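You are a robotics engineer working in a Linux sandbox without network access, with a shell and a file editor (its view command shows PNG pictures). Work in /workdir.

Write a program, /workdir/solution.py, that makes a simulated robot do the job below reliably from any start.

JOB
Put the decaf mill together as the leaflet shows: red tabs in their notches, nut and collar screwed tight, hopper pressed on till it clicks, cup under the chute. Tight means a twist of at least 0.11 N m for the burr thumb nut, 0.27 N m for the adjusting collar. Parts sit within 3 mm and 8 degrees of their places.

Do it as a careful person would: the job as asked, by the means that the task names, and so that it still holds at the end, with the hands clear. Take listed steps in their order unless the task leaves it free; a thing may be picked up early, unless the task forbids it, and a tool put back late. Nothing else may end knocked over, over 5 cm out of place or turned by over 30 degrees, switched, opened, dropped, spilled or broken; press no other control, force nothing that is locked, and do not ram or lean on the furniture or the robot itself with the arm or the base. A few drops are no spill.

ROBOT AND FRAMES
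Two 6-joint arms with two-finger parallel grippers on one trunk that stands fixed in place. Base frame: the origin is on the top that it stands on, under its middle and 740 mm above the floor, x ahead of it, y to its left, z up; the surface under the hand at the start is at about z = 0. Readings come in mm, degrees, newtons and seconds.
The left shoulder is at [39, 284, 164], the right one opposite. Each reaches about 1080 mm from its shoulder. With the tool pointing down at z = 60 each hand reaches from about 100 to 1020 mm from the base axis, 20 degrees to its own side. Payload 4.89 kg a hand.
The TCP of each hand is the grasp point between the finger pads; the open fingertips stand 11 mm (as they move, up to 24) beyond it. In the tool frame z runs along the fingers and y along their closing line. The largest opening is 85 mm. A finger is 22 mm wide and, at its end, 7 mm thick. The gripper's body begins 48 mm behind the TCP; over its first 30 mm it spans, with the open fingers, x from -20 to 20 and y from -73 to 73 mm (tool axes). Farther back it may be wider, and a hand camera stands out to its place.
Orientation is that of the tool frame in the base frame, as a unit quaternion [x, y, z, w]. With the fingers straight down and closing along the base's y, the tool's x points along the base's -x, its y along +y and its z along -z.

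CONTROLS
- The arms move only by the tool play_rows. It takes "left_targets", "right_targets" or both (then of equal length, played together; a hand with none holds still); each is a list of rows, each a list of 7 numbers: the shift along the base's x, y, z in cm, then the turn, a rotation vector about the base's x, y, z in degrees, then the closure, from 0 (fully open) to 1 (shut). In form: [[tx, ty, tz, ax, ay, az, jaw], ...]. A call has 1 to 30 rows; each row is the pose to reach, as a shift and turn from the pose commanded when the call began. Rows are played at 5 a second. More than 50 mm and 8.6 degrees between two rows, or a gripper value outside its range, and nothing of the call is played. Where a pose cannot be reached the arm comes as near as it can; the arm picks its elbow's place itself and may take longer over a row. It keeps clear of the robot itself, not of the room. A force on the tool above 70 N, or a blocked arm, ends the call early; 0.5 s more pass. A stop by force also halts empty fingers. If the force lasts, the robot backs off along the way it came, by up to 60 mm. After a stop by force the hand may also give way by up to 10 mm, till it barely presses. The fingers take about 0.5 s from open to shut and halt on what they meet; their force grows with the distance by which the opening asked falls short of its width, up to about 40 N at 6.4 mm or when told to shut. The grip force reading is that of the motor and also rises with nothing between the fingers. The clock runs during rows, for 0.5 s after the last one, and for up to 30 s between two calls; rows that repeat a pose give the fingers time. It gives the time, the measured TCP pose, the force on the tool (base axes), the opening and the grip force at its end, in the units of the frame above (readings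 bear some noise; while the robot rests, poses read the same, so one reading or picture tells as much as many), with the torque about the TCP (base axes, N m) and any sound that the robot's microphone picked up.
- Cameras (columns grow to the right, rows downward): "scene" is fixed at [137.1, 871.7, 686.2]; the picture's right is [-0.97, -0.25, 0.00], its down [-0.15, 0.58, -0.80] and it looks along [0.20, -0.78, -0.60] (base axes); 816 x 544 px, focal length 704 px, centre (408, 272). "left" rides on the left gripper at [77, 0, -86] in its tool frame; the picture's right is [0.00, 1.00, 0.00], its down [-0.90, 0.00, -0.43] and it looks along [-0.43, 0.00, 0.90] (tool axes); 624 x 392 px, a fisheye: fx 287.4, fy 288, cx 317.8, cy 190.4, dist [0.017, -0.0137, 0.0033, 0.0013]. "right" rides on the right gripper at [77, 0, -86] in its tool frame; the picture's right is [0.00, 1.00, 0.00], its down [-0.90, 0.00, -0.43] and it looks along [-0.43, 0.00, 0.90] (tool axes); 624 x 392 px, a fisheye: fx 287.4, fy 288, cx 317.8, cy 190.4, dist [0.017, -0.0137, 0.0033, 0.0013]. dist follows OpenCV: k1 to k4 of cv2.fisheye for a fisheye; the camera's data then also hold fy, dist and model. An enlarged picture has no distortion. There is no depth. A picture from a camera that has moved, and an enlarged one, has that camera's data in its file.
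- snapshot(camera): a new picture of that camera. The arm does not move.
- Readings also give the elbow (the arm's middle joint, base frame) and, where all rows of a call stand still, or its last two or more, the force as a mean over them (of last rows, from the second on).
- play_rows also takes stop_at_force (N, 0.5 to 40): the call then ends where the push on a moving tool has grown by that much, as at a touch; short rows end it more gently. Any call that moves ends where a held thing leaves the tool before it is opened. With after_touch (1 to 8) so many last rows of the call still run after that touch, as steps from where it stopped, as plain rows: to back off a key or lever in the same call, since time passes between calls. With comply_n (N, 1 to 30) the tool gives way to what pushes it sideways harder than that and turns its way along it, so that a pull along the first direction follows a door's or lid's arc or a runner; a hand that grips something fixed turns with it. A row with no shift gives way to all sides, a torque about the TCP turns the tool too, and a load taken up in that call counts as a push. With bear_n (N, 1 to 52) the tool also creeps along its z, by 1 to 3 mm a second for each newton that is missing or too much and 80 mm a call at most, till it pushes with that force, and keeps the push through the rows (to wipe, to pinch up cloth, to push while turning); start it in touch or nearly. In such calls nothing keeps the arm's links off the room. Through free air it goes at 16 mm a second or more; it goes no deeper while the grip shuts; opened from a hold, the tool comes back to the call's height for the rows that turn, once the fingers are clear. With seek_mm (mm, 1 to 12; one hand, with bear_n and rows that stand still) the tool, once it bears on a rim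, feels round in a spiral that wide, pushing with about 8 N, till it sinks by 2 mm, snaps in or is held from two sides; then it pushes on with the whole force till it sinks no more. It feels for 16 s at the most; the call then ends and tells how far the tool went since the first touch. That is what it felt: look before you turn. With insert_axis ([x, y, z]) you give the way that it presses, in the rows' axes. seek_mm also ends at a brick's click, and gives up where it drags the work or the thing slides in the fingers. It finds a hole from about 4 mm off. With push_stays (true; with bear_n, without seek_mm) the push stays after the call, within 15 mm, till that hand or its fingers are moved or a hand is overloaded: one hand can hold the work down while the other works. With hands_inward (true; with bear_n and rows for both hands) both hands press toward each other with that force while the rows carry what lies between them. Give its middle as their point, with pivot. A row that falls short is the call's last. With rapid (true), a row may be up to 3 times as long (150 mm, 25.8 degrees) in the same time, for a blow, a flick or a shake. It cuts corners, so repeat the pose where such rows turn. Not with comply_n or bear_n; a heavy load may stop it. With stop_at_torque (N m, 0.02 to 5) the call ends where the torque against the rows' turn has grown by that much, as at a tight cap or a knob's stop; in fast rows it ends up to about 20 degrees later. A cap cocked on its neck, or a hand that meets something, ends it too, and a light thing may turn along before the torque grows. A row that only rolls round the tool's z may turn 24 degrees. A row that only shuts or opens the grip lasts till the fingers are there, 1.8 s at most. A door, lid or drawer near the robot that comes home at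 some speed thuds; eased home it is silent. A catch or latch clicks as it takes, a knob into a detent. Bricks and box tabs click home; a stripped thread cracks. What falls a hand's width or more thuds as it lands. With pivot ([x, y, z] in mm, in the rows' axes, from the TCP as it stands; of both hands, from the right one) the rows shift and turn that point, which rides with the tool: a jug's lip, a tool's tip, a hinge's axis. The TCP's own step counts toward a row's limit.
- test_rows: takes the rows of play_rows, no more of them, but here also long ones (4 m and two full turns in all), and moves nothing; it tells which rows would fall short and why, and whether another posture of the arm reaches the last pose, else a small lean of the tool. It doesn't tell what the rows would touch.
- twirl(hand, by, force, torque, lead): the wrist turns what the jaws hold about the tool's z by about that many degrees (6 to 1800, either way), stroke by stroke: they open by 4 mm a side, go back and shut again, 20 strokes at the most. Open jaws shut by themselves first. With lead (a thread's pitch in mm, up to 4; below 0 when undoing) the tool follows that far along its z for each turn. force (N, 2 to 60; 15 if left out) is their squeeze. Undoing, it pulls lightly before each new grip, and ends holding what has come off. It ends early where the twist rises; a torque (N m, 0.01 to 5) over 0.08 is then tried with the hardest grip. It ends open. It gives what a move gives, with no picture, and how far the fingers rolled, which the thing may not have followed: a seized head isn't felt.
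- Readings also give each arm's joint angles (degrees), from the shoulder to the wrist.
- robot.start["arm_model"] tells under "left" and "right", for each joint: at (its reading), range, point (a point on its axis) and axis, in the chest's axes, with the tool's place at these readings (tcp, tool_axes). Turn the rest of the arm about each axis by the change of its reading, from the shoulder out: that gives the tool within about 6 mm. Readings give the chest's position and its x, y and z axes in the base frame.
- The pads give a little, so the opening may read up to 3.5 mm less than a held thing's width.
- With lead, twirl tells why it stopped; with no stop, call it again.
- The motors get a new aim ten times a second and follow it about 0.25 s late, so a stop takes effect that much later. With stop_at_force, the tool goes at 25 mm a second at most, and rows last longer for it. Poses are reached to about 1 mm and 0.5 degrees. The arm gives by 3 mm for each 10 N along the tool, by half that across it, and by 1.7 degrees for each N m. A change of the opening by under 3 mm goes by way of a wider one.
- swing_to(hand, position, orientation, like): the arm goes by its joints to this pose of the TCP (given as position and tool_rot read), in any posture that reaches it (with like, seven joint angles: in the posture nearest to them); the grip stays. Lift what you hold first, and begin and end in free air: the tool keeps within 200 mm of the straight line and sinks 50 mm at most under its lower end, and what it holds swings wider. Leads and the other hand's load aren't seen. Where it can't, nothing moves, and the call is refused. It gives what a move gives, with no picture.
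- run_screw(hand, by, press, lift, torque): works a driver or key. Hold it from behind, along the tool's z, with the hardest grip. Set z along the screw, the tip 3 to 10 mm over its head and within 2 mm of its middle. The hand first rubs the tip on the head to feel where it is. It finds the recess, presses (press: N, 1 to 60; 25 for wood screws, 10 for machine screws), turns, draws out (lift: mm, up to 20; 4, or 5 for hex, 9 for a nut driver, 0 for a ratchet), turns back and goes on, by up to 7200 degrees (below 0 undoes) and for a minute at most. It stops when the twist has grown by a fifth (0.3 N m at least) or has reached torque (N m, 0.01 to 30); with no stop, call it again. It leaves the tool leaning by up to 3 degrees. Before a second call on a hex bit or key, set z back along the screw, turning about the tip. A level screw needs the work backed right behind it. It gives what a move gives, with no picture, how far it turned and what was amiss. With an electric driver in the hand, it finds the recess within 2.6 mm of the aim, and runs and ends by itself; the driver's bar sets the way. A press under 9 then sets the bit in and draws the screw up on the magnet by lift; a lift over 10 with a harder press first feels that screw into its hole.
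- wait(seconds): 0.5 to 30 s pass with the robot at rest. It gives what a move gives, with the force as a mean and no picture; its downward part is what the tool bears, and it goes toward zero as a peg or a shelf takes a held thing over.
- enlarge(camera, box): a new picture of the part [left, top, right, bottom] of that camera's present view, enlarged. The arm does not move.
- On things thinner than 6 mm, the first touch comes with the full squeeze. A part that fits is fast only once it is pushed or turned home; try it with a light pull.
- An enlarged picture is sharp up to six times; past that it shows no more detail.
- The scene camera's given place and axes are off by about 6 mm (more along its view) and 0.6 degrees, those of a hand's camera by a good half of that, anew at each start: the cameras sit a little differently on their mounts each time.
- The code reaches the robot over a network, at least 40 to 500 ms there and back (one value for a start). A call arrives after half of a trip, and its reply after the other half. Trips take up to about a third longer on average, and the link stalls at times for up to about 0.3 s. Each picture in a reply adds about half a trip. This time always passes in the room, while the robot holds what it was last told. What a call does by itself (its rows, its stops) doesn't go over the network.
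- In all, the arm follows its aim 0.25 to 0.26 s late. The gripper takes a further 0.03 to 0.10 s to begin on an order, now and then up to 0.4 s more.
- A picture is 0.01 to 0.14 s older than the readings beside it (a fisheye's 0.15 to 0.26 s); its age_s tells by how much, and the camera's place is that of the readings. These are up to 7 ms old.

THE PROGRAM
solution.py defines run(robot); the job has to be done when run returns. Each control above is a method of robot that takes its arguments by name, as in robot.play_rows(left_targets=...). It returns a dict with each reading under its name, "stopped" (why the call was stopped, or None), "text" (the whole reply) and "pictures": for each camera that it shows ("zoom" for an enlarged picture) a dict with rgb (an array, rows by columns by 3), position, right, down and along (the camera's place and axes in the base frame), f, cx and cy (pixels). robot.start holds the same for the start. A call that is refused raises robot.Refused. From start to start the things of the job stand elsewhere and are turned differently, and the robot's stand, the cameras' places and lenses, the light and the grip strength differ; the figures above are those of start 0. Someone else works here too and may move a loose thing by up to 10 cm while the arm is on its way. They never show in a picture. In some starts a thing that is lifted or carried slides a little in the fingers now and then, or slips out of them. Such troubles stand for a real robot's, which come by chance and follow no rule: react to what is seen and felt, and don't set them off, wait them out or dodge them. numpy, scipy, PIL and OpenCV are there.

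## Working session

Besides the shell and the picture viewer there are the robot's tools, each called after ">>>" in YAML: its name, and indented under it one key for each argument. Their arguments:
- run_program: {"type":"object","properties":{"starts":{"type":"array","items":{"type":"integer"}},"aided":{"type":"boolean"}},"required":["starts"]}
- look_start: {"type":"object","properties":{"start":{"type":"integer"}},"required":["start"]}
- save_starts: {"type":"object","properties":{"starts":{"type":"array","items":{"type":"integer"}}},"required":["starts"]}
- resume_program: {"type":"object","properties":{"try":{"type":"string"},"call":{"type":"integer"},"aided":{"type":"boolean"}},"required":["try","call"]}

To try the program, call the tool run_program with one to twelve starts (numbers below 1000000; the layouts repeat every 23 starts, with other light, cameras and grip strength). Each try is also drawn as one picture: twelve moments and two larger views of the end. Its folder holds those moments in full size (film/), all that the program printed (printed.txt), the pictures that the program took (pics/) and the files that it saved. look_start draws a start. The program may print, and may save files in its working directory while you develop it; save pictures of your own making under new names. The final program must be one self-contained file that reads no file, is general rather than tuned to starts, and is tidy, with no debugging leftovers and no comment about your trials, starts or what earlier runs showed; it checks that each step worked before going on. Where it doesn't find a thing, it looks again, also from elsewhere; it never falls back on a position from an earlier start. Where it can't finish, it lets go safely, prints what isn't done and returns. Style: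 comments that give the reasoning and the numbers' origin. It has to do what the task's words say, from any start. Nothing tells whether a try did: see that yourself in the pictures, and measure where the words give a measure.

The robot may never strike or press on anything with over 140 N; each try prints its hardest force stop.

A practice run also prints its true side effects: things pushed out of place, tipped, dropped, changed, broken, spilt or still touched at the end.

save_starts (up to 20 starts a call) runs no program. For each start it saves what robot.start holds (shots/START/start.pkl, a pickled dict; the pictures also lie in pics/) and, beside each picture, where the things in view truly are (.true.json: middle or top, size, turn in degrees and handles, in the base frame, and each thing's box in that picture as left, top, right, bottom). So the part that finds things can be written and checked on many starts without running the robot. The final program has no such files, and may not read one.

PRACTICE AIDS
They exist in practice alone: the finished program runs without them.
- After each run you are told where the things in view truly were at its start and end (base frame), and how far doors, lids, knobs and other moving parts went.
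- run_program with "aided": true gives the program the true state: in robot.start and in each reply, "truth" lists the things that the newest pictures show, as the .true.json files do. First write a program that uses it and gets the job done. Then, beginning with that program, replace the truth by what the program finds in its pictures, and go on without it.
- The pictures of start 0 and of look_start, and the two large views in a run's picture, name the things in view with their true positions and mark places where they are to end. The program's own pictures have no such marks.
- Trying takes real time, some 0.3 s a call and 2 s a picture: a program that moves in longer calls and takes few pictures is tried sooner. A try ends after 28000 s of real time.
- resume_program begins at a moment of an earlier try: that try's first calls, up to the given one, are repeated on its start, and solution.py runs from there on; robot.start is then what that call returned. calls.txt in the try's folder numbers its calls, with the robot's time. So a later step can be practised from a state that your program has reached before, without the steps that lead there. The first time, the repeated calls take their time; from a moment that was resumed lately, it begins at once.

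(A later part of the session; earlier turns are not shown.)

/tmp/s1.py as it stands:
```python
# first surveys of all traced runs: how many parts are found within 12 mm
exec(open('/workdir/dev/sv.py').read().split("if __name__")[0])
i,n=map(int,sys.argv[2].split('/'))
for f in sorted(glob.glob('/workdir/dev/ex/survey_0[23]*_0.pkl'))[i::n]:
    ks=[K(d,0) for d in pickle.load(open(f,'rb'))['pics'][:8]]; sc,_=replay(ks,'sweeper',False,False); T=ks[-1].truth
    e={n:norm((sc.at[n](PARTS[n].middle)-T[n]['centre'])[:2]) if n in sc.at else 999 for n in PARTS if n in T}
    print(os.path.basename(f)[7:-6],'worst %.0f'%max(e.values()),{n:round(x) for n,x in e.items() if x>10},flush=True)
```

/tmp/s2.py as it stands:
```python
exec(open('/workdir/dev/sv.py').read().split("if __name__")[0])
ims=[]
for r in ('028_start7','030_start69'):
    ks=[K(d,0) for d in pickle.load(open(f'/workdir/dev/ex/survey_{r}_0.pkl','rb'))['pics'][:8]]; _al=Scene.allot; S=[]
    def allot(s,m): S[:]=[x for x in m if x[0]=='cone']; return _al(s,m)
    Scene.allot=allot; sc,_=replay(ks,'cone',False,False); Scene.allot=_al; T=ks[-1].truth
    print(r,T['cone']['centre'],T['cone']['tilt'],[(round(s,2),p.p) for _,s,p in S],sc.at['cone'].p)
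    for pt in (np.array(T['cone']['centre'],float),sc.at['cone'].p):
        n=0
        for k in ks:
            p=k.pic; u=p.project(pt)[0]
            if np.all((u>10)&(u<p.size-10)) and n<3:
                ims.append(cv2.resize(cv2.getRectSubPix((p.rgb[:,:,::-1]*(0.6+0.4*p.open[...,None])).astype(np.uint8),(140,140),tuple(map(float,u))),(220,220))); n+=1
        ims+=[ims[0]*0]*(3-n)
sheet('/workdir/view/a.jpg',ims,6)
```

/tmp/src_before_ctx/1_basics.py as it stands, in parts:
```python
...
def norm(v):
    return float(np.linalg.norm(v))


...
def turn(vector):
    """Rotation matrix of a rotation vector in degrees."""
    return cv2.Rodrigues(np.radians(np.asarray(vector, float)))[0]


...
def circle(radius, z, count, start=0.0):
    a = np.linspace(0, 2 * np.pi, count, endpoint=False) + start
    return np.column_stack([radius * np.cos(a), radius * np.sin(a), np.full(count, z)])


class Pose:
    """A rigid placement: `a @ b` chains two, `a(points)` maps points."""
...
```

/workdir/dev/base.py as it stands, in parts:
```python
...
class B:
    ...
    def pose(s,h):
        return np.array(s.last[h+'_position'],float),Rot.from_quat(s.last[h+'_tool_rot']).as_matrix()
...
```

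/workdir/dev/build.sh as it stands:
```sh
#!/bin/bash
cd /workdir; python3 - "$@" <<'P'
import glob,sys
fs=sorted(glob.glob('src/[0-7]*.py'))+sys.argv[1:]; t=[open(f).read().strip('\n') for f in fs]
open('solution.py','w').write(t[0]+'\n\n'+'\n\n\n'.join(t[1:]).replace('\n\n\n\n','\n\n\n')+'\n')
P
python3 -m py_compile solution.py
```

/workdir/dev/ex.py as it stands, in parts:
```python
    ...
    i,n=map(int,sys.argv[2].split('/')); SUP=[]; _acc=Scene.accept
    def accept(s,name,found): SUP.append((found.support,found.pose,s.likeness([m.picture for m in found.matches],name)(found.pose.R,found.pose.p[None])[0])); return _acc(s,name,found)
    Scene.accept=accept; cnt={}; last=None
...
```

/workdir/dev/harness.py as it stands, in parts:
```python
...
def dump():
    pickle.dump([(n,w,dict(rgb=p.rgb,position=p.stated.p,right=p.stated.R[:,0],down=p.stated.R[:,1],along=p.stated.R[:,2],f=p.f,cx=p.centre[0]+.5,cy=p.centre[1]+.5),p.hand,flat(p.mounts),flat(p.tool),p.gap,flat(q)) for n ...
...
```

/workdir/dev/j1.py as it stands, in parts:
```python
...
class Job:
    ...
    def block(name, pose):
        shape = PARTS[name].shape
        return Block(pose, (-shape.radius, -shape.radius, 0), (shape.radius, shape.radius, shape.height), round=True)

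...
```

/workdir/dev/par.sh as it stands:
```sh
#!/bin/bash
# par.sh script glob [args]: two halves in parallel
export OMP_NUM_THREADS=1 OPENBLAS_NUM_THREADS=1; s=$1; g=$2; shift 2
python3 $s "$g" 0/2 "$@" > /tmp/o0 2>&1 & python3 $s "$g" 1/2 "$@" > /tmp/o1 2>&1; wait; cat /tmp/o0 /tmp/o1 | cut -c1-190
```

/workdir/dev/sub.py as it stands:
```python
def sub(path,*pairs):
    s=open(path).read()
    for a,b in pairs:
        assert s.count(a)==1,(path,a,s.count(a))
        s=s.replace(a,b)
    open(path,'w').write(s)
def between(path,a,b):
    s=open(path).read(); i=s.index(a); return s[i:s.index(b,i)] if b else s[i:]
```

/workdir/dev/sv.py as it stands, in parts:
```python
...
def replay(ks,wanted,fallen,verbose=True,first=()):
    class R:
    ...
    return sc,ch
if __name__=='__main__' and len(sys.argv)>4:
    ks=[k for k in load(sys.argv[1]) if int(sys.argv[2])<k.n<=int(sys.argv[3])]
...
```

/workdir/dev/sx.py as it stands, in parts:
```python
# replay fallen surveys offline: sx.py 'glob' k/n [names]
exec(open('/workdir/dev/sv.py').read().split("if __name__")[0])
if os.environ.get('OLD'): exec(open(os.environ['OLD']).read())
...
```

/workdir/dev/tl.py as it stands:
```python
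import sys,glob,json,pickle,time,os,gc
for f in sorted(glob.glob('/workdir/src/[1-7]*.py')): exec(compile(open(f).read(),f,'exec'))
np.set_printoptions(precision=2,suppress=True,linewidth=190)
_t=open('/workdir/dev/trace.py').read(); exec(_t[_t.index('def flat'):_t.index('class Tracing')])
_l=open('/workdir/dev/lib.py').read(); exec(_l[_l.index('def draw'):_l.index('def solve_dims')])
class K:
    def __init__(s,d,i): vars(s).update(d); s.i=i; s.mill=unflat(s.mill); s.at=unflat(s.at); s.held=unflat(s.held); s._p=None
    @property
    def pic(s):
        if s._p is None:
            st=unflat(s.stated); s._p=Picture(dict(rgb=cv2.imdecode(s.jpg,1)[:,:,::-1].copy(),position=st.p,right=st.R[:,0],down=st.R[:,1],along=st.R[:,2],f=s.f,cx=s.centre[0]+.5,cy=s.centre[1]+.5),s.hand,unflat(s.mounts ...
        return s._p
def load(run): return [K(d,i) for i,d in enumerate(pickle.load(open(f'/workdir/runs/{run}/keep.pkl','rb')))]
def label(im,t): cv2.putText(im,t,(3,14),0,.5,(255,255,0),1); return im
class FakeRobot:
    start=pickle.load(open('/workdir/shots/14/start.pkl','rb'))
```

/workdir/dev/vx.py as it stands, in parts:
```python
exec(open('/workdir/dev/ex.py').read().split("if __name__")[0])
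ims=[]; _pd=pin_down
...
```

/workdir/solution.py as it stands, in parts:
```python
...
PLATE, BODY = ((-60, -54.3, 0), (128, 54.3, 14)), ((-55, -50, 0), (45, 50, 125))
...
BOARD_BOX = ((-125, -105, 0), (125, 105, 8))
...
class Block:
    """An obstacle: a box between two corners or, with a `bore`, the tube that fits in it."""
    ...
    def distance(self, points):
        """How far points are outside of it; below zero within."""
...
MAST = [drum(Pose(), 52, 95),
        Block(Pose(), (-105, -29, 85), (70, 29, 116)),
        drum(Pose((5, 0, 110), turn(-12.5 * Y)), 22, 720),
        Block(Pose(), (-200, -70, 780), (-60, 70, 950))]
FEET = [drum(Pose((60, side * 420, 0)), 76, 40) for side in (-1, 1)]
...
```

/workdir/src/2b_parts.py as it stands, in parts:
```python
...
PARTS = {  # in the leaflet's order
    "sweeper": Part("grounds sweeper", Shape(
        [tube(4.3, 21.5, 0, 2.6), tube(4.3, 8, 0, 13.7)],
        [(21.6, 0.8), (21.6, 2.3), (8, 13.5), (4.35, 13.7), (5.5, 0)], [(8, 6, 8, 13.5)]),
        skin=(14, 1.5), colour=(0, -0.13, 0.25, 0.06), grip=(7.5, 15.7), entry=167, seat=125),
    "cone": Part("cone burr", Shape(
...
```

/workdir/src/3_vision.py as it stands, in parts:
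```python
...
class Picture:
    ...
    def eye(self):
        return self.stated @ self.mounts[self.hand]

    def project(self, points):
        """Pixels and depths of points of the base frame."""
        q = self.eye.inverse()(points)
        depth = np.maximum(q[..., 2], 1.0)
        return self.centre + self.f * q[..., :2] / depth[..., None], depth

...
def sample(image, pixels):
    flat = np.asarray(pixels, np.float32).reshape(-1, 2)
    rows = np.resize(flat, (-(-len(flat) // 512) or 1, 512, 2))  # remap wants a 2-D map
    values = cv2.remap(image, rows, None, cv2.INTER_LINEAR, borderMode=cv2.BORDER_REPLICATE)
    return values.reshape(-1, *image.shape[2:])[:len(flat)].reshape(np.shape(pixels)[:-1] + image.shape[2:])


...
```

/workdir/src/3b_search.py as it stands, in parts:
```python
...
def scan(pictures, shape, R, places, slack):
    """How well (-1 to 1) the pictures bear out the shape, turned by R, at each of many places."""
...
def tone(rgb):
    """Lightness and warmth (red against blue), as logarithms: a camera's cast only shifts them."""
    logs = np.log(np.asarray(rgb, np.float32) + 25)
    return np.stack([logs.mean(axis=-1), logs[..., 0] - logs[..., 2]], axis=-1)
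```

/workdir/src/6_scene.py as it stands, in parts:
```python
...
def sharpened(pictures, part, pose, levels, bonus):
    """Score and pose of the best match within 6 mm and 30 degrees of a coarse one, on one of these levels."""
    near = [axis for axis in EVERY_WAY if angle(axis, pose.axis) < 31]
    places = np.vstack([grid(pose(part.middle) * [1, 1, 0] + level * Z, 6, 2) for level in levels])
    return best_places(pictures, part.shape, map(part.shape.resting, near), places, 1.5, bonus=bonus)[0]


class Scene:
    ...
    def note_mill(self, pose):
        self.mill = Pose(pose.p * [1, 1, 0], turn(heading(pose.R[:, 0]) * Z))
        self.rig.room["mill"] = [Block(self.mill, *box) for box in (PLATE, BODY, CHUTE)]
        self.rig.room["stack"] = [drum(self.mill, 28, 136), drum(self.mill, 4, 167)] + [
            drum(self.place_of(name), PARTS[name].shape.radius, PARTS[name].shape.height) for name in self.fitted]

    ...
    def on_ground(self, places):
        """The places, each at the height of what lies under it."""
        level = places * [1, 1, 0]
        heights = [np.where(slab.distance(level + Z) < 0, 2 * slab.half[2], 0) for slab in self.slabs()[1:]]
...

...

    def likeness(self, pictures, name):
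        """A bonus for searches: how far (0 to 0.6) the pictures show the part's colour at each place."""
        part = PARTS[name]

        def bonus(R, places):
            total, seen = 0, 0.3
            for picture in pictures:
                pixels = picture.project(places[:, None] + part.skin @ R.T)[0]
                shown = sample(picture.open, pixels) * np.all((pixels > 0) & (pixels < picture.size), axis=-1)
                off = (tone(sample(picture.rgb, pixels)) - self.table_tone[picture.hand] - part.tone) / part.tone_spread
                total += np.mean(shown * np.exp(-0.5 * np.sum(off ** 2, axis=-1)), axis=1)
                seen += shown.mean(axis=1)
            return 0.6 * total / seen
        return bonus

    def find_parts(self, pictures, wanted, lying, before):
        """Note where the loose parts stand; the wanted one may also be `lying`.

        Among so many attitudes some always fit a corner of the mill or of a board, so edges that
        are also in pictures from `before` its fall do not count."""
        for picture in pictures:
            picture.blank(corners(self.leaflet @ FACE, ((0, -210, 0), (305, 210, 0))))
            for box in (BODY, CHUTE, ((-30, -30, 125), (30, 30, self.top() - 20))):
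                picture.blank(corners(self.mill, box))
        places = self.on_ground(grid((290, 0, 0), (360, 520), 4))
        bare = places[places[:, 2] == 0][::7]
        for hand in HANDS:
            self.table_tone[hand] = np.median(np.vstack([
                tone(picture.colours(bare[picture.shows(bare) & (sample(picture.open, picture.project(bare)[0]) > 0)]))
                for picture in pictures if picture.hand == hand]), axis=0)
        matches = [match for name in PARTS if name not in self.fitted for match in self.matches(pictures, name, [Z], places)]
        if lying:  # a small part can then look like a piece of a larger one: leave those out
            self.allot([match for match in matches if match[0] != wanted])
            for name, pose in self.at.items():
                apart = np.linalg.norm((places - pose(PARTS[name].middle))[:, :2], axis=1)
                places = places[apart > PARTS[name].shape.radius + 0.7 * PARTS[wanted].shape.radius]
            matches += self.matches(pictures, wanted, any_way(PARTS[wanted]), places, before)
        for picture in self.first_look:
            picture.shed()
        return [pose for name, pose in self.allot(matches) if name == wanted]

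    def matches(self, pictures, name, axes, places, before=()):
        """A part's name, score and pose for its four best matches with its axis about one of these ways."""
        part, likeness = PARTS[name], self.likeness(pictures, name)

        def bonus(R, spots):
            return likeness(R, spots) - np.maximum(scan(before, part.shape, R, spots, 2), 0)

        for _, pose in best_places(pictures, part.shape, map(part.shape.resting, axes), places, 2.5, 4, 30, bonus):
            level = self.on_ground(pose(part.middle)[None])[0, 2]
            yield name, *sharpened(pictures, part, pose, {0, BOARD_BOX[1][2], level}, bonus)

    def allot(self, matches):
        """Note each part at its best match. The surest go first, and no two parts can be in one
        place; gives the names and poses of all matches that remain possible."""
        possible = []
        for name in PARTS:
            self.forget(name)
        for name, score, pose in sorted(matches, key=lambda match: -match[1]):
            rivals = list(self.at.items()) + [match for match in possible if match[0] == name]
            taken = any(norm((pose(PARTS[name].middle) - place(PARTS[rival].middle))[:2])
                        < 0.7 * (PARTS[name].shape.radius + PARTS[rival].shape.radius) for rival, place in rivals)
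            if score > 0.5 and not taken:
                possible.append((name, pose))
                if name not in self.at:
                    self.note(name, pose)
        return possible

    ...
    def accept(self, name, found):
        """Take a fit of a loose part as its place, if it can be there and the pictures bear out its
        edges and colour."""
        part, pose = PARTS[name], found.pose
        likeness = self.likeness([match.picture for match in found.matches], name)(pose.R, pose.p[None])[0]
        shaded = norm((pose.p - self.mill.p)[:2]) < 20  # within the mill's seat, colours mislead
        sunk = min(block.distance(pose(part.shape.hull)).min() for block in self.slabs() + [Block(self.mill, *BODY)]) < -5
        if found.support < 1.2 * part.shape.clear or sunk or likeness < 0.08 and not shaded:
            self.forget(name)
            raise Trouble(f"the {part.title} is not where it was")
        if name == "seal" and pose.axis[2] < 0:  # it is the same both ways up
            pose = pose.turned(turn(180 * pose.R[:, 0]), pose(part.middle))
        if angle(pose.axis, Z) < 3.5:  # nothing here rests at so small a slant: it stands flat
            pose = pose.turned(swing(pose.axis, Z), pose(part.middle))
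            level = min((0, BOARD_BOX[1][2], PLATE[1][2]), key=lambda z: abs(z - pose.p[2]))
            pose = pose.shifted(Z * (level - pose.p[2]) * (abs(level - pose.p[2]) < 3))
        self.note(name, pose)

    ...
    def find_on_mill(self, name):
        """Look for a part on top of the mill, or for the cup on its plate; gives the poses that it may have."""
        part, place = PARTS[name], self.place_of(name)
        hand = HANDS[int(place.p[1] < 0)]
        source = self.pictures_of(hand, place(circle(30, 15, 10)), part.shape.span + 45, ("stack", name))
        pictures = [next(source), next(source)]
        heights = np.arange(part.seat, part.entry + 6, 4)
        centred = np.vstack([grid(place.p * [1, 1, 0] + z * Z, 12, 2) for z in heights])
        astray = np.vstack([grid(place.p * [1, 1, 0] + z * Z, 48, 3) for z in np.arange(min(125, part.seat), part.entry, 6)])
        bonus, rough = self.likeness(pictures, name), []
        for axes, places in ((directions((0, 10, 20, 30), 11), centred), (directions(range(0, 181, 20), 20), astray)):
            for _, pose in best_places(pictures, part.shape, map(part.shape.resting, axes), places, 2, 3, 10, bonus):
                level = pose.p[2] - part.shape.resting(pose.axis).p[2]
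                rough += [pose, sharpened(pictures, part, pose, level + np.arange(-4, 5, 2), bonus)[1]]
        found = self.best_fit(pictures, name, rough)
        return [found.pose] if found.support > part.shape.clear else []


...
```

```bash
cd /workdir; cat > /tmp/s4.py <<'E'
exec(open('/workdir/dev/sv.py').read().split("if __name__")[0])
i,n=map(int,sys.argv[2].split('/')); out=[]
class Done(Exception): pass
for f in sorted(glob.glob('/workdir/dev/ex/survey_0[23]*_0.pkl'))[i::n]:
    ks=[K(d,0) for d in pickle.load(open(f,'rb'))['pics'][:8]]; T=ks[-1].truth
    def matches(s,pictures,name,axes,places,before=()):
        for name,part in PARTS.items():
            if name not in T: continue
            c=np.array(T[name]['centre'],float); lk=s.likeness(pictures,name); R=np.eye(3)
            e=scan(pictures,part.shape,R,places,2.5); top=np.argsort(-e)[:len(places)//30]; P=places[top]; e=e[top]
            true=np.linalg.norm((P-c)[:,:2],axis=1)<10
            free=np.all([np.linalg.norm((P-T[o]['centre'])[:,:2],axis=1)>.7*(part.shape.radius+PARTS[o].shape.radius) for o in PARTS if o in T],axis=0)
            skin=part.skin; L={'now':lk(R,P)}
            part.skin=circle(part.shape.radius+7,0,10); L['out']=lk(R,P)
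            if name=='cone':
                for k in ((12,4),(11,2),(13,7)): part.skin=circle(*k,10); L[k]=lk(R,P)
            part.skin=skin; out.append((name,f[-16:-6],e,L,true,free))
        raise Done
    Scene.matches=matches
    def fm(s,p,*a):
        t=T['mill']; R=turn((t['yaw']-90)*Z); s.note_mill(Pose(np.array(t['centre'])-R@[34,0,0],R)); return True
    Scene.find_mill=fm
    try: replay(ks,'sweeper',False,False)
    except Done: pass
pickle.dump(out,open(f'/tmp/s4_{i}.pkl','wb'))
E
time dev/par.sh /tmp/s4.py x; python3 - <<'E'
import pickle,numpy as np
np.set_printoptions(precision=2,suppress=True,linewidth=200)
o=pickle.load(open('/tmp/s4_0.pkl','rb'))+pickle.load(open('/tmp/s4_1.pkl','rb'))
for n in dict.fromkeys(x[0] for x in o):
    r=[x for x in o if x[0]==n and x[4].any()]
    for k in [k for k in r[0][3] if k!='out']:
        s=f'{n} {k} n={len(r)}: '
        for w in (0,.5,1):
            t=np.array([(x[2]+x[3][k]-w*x[3]['out'])[x[4]].max() for x in r]); b=np.array([(x[2]+x[3][k]-w*x[3]['out'])[x[5]].max() for x in r])
            s+=f' w{w}: true{np.percentile(t,[0,50])} margin{np.sort(t-b)[:3]}'
        print(s)
E
```

```text
sweeper now n=26:  w0: true[0.66 0.91] margin[0.13 0.21 0.22] w0.5: true[0.63 0.86] margin[0.19 0.19 0.19] w1: true[0.52 0.82] margin[0.11 0.13 0.14]
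cone now n=26:  w0: true[0.47 0.81] margin[-0.08 -0.01  0.02] w0.5: true[0.46 0.76] margin[0.04 0.06 0.14] w1: true[0.45 0.69] margin[0.04 0.05 0.15]
cone (12, 4) n=26:  w0: true[0.43 0.79] margin[-0.09 -0.06 -0.01] w0.5: true[0.42 0.71] margin[-0.01  0.05  0.08] w1: true[0.42 0.64] margin[0.   0.05 0.1 ]
cone (11, 2) n=26:  w0: true[0.47 0.81] margin[-0.07 -0.04  0.02] w0.5: true[0.46 0.72] margin[0.03 0.08 0.09] w1: true[0.45 0.67] margin[0.04 0.05 0.11]
cone (13, 7) n=26:  w0: true[0.44 0.76] margin[-0.06 -0.03 -0.03] w0.5: true[0.43 0.69] margin[0.02 0.06 0.08] w1: true[0.42 0.64] margin[0.03 0.03 0.09]
nut now n=26:  w0: true[0.47 0.85] margin[0.06 0.15 0.21] w0.5: true[0.45 0.84] margin[0.04 0.13 0.2 ] w1: true[0.43 0.83] margin[0.01 0.11 0.18]
ring now n=26:  w0: true[0.77 0.98] margin[0.2  0.21 0.25] w0.5: true[0.71 0.94] margin[0.16 0.22 0.23] w1: true[0.66 0.91] margin[0.12 0.19 0.22]
collar now n=26:  w0: true[0.75 1.07] margin[0.17 0.26 0.28] w0.5: true[0.65 0.95] margin[0.14 0.2  0.21] w1: true[0.56 0.84] margin[0.11 0.14 0.15]
seal now n=26:  w0: true[0.8  1.08] margin[0.38 0.43 0.45] w0.5: true[0.78 1.06] margin[0.36 0.42 0.44] w1: true[0.76 1.04] margin[0.34 0.41 0.43]
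hopper now n=26:  w0: true[0.76 0.96] margin[0.15 0.16 0.17] w0.5: true[0.68 0.88] margin[0.15 0.15 0.17] w1: true[0.59 0.79] margin[0.12 0.13 0.14]
lid now n=26:  w0: true[1.   1.11] margin[0.29 0.31 0.35] w0.5: true[0.98 1.08] margin[0.35 0.38 0.39] w1: true[0.93 1.03] margin[0.32 0.36 0.39]
cup now n=26:  w0: true[0.75 0.96] margin[0.15 0.26 0.26] w0.5: true[0.63 0.83] margin[0.11 0.2  0.22] w1: true[0.5 0.7] margin[0.07 0.13 0.15]
real	2m46.285s
user	5m12.863s
sys	0m7.142s
```

```bash
cd /workdir; cat > /tmp/e8.py <<'E'
exec(open('/workdir/dev/sub.py').read())
S='/workdir/src/'
sub(S+'6_scene.py',
(between(S+'6_scene.py','    def likeness(self','    def find_parts'),
'''    def likeness(self, pictures, name, points):
        """How far (0 to 0.6) the pictures show the part's colour, for each of several sets of points."""
        part, total, seen = PARTS[name], 0, 0.3
        for picture in pictures:
            pixels = picture.project(points)[0]
            shown = sample(picture.open, pixels) * np.all((pixels > 0) & (pixels < picture.size), axis=-1)
            off = (tone(sample(picture.rgb, pixels)) - self.table_tone[picture.hand] - part.tone) / part.tone_spread
            total += np.mean(shown * np.exp(-0.5 * np.sum(off ** 2, axis=-1)), axis=-1)
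            seen += shown.mean(axis=-1)
        return 0.6 * total / seen

'''),
('''        part, likeness = PARTS[name], self.likeness(pictures, name)

        def bonus(R, spots):
            return likeness(R, spots) - np.maximum(scan(before, part.shape, R, spots, 2), 0)
''','''        part = PARTS[name]

        def bonus(R, spots):  # its colour says little where the ground round it has that colour too
            around = (spots[:, None] + R @ part.middle) * [1, 1, 0] + circle(part.shape.span + 5, 0, 10)
            return (self.likeness(pictures, name, spots[:, None] + part.skin @ R.T) - self.likeness(pictures, name, around) / 2
                    - np.maximum(scan(before, part.shape, R, spots, 2), 0))
'''),
("if score > 0.5 and not taken:","if score > 0.42 and not taken:"),
("self.likeness([match.picture for match in found.matches], name)(pose.R, pose.p[None])[0]","self.likeness([match.picture for match in found.matches], name, pose(part.skin))"),
("""        bonus, rough = self.likeness(pictures, name), []
""","""        rough = []

        def bonus(R, spots):
            return self.likeness(pictures, name, spots[:, None] + part.skin @ R.T)

"""))
s=open('/workdir/dev/ex.py').read()
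s=s.replace("name)(found.pose.R,found.pose.p[None])[0]","name,found.pose(PARTS[name].skin))"); open('/workdir/dev/ex.py','w').write(s)
s=open('/tmp/s1.py').read().replace("for f in sorted(glob.glob('/workdir/dev/ex/survey_0[23]*_0.pkl'))[i::n]:","for f in [f for f in sorted(glob.glob('/workdir/dev/ex/survey_0[23]*_0.pkl')) if f.split('_')[-2][5:] in '7 69 87 56 63 89 11 54'.split()][i::n]:"); open('/tmp/s1.py','w').write(s)
E
python3 /tmp/e8.py; dev/build.sh dev/trace.py dev/drop2.py; dev/par.sh /tmp/s1.py x; python3 dev/ex.py 'find_on_mill_030_start73_511' 0/1;  ONLY="71_229 82_298 78_596 72_328" dev/par.sh dev/sx.py 'survey_030*'
```

```text
028_start11 worst 5 {}
029_start54 worst 9 {}
029_start63 worst 5 {}
030_start87 worst 14 {'ring': 14}
028_start7 worst 283 {'cone': 283}
029_start56 worst 9 {}
030_start69 worst 180 {'cone': 180}
030_start89 worst 9 {}
{'ok-there': 1}
030_start71_229 hopper [495.0, -32.0, 37.0] 69 rank 2 of 3 tilt 70 err [ 5.  0. -0.] good 0.51 bad 0.62 117s
030_start78_596 cone [309.0, -398.0, 12.0] 120 rank 0 of 4 tilt 120 err [1. 0. 0.] good 0.84 bad 0.82 71s
{2: 1, 0: 1}
030_start72_328 cone [206.0, -195.0, 13.0] 102 rank 0 of 3 tilt 90 err [4. 5. 2.] good 0.76 bad 0.75 66s
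030_start82_298 hopper [498.0, -301.0, 37.0] 69 rank 2 of 4 tilt 70 err [ 0.  1. -0.] good 0.58 bad 0.64 127s
{0: 1, 2: 1}
```

```bash
cd /workdir; sed -i 's/\[(round(s,2),p.p) for/[(round(s,2),p.p,round(angle(p.axis,Z))) for/' /tmp/s2.py; python3 /tmp/s2.py
```

```text
028_start7 [142.0, 222.0, 9.0] 0 [(0.5, array([141.22, 213.35,   2.6 ]), 10), (0.44, array([42.44, -4.  ,  2.6 ]), 10), (0.51, array([262.78, -32.65,   2.6 ]), 10), (0.43, array([ 26.72, -41.2 ,  13.13]), 20)] [262.78 -32.65   2.6 ]
030_start69 [475.0, -1.0, 9.0] 0 [(0.56, array([470.,  -2.,   0.]), 0), (0.47, array([ 226.28, -152.16,    7.5 ]), 30), (0.57, array([295.84, -40.28,   7.5 ]), 30), (0.46, array([407.72, 307.84,  15.5 ]), 30)] [295.84 -40.28   7.5 ]
```

```bash
cd /workdir; cat > /tmp/e9.py <<'E'
exec(open('/workdir/dev/sub.py').read())
S='/workdir/src/'
sub(S+'6_scene.py',
("""            level = self.on_ground(pose(part.middle)[None])[0, 2]
            yield name, *sharpened(pictures, part, pose, {0, BOARD_BOX[1][2], level}, bonus)
""","""            level, board = self.on_ground(pose(part.middle)[None])[0, 2], BOARD_BOX[1][2]
            yield name, *sharpened(pictures, part, pose, (max(level - board, 0), max(level, board)), bonus)
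"""),
("""        bare = places[places[:, 2] == 0][::7]
""","""        places = places[np.min([block.distance(places + Z) for block in MAST + FEET + [Block(self.mill, *BODY)]], axis=0) > 0]
        bare = places[places[:, 2] == 0][::7]
"""))
E
python3 /tmp/e9.py; python3 /tmp/s2.py; dev/build.sh dev/trace.py dev/drop2.py; python3 -c "
import ast,sys
src=open('/workdir/solution.py').read(); ast.parse(src); print(len(src.split(chr(10))))"
```

```text
028_start7 [142.0, 222.0, 9.0] 0 [(0.5, array([141.22, 213.35,   2.6 ]), 10), (0.49, array([262., -32.,   6.]), 0), (0.53, array([262.,  46.,   6.]), 0), (0.52, array([503.84, -40.28,   7.5 ]), 30)] [262.  46.   6.]
030_start69 [475.0, -1.0, 9.0] 0 [(0.56, array([470.,  -2.,   0.]), 0), (0.47, array([ 226.28, -152.16,    7.5 ]), 30), (0.54, array([300.28, -46.16,  21.5 ]), 30), (0.49, array([250.78,  42.65,   8.6 ]), 10)] [470.  -2.   0.]
2177
```

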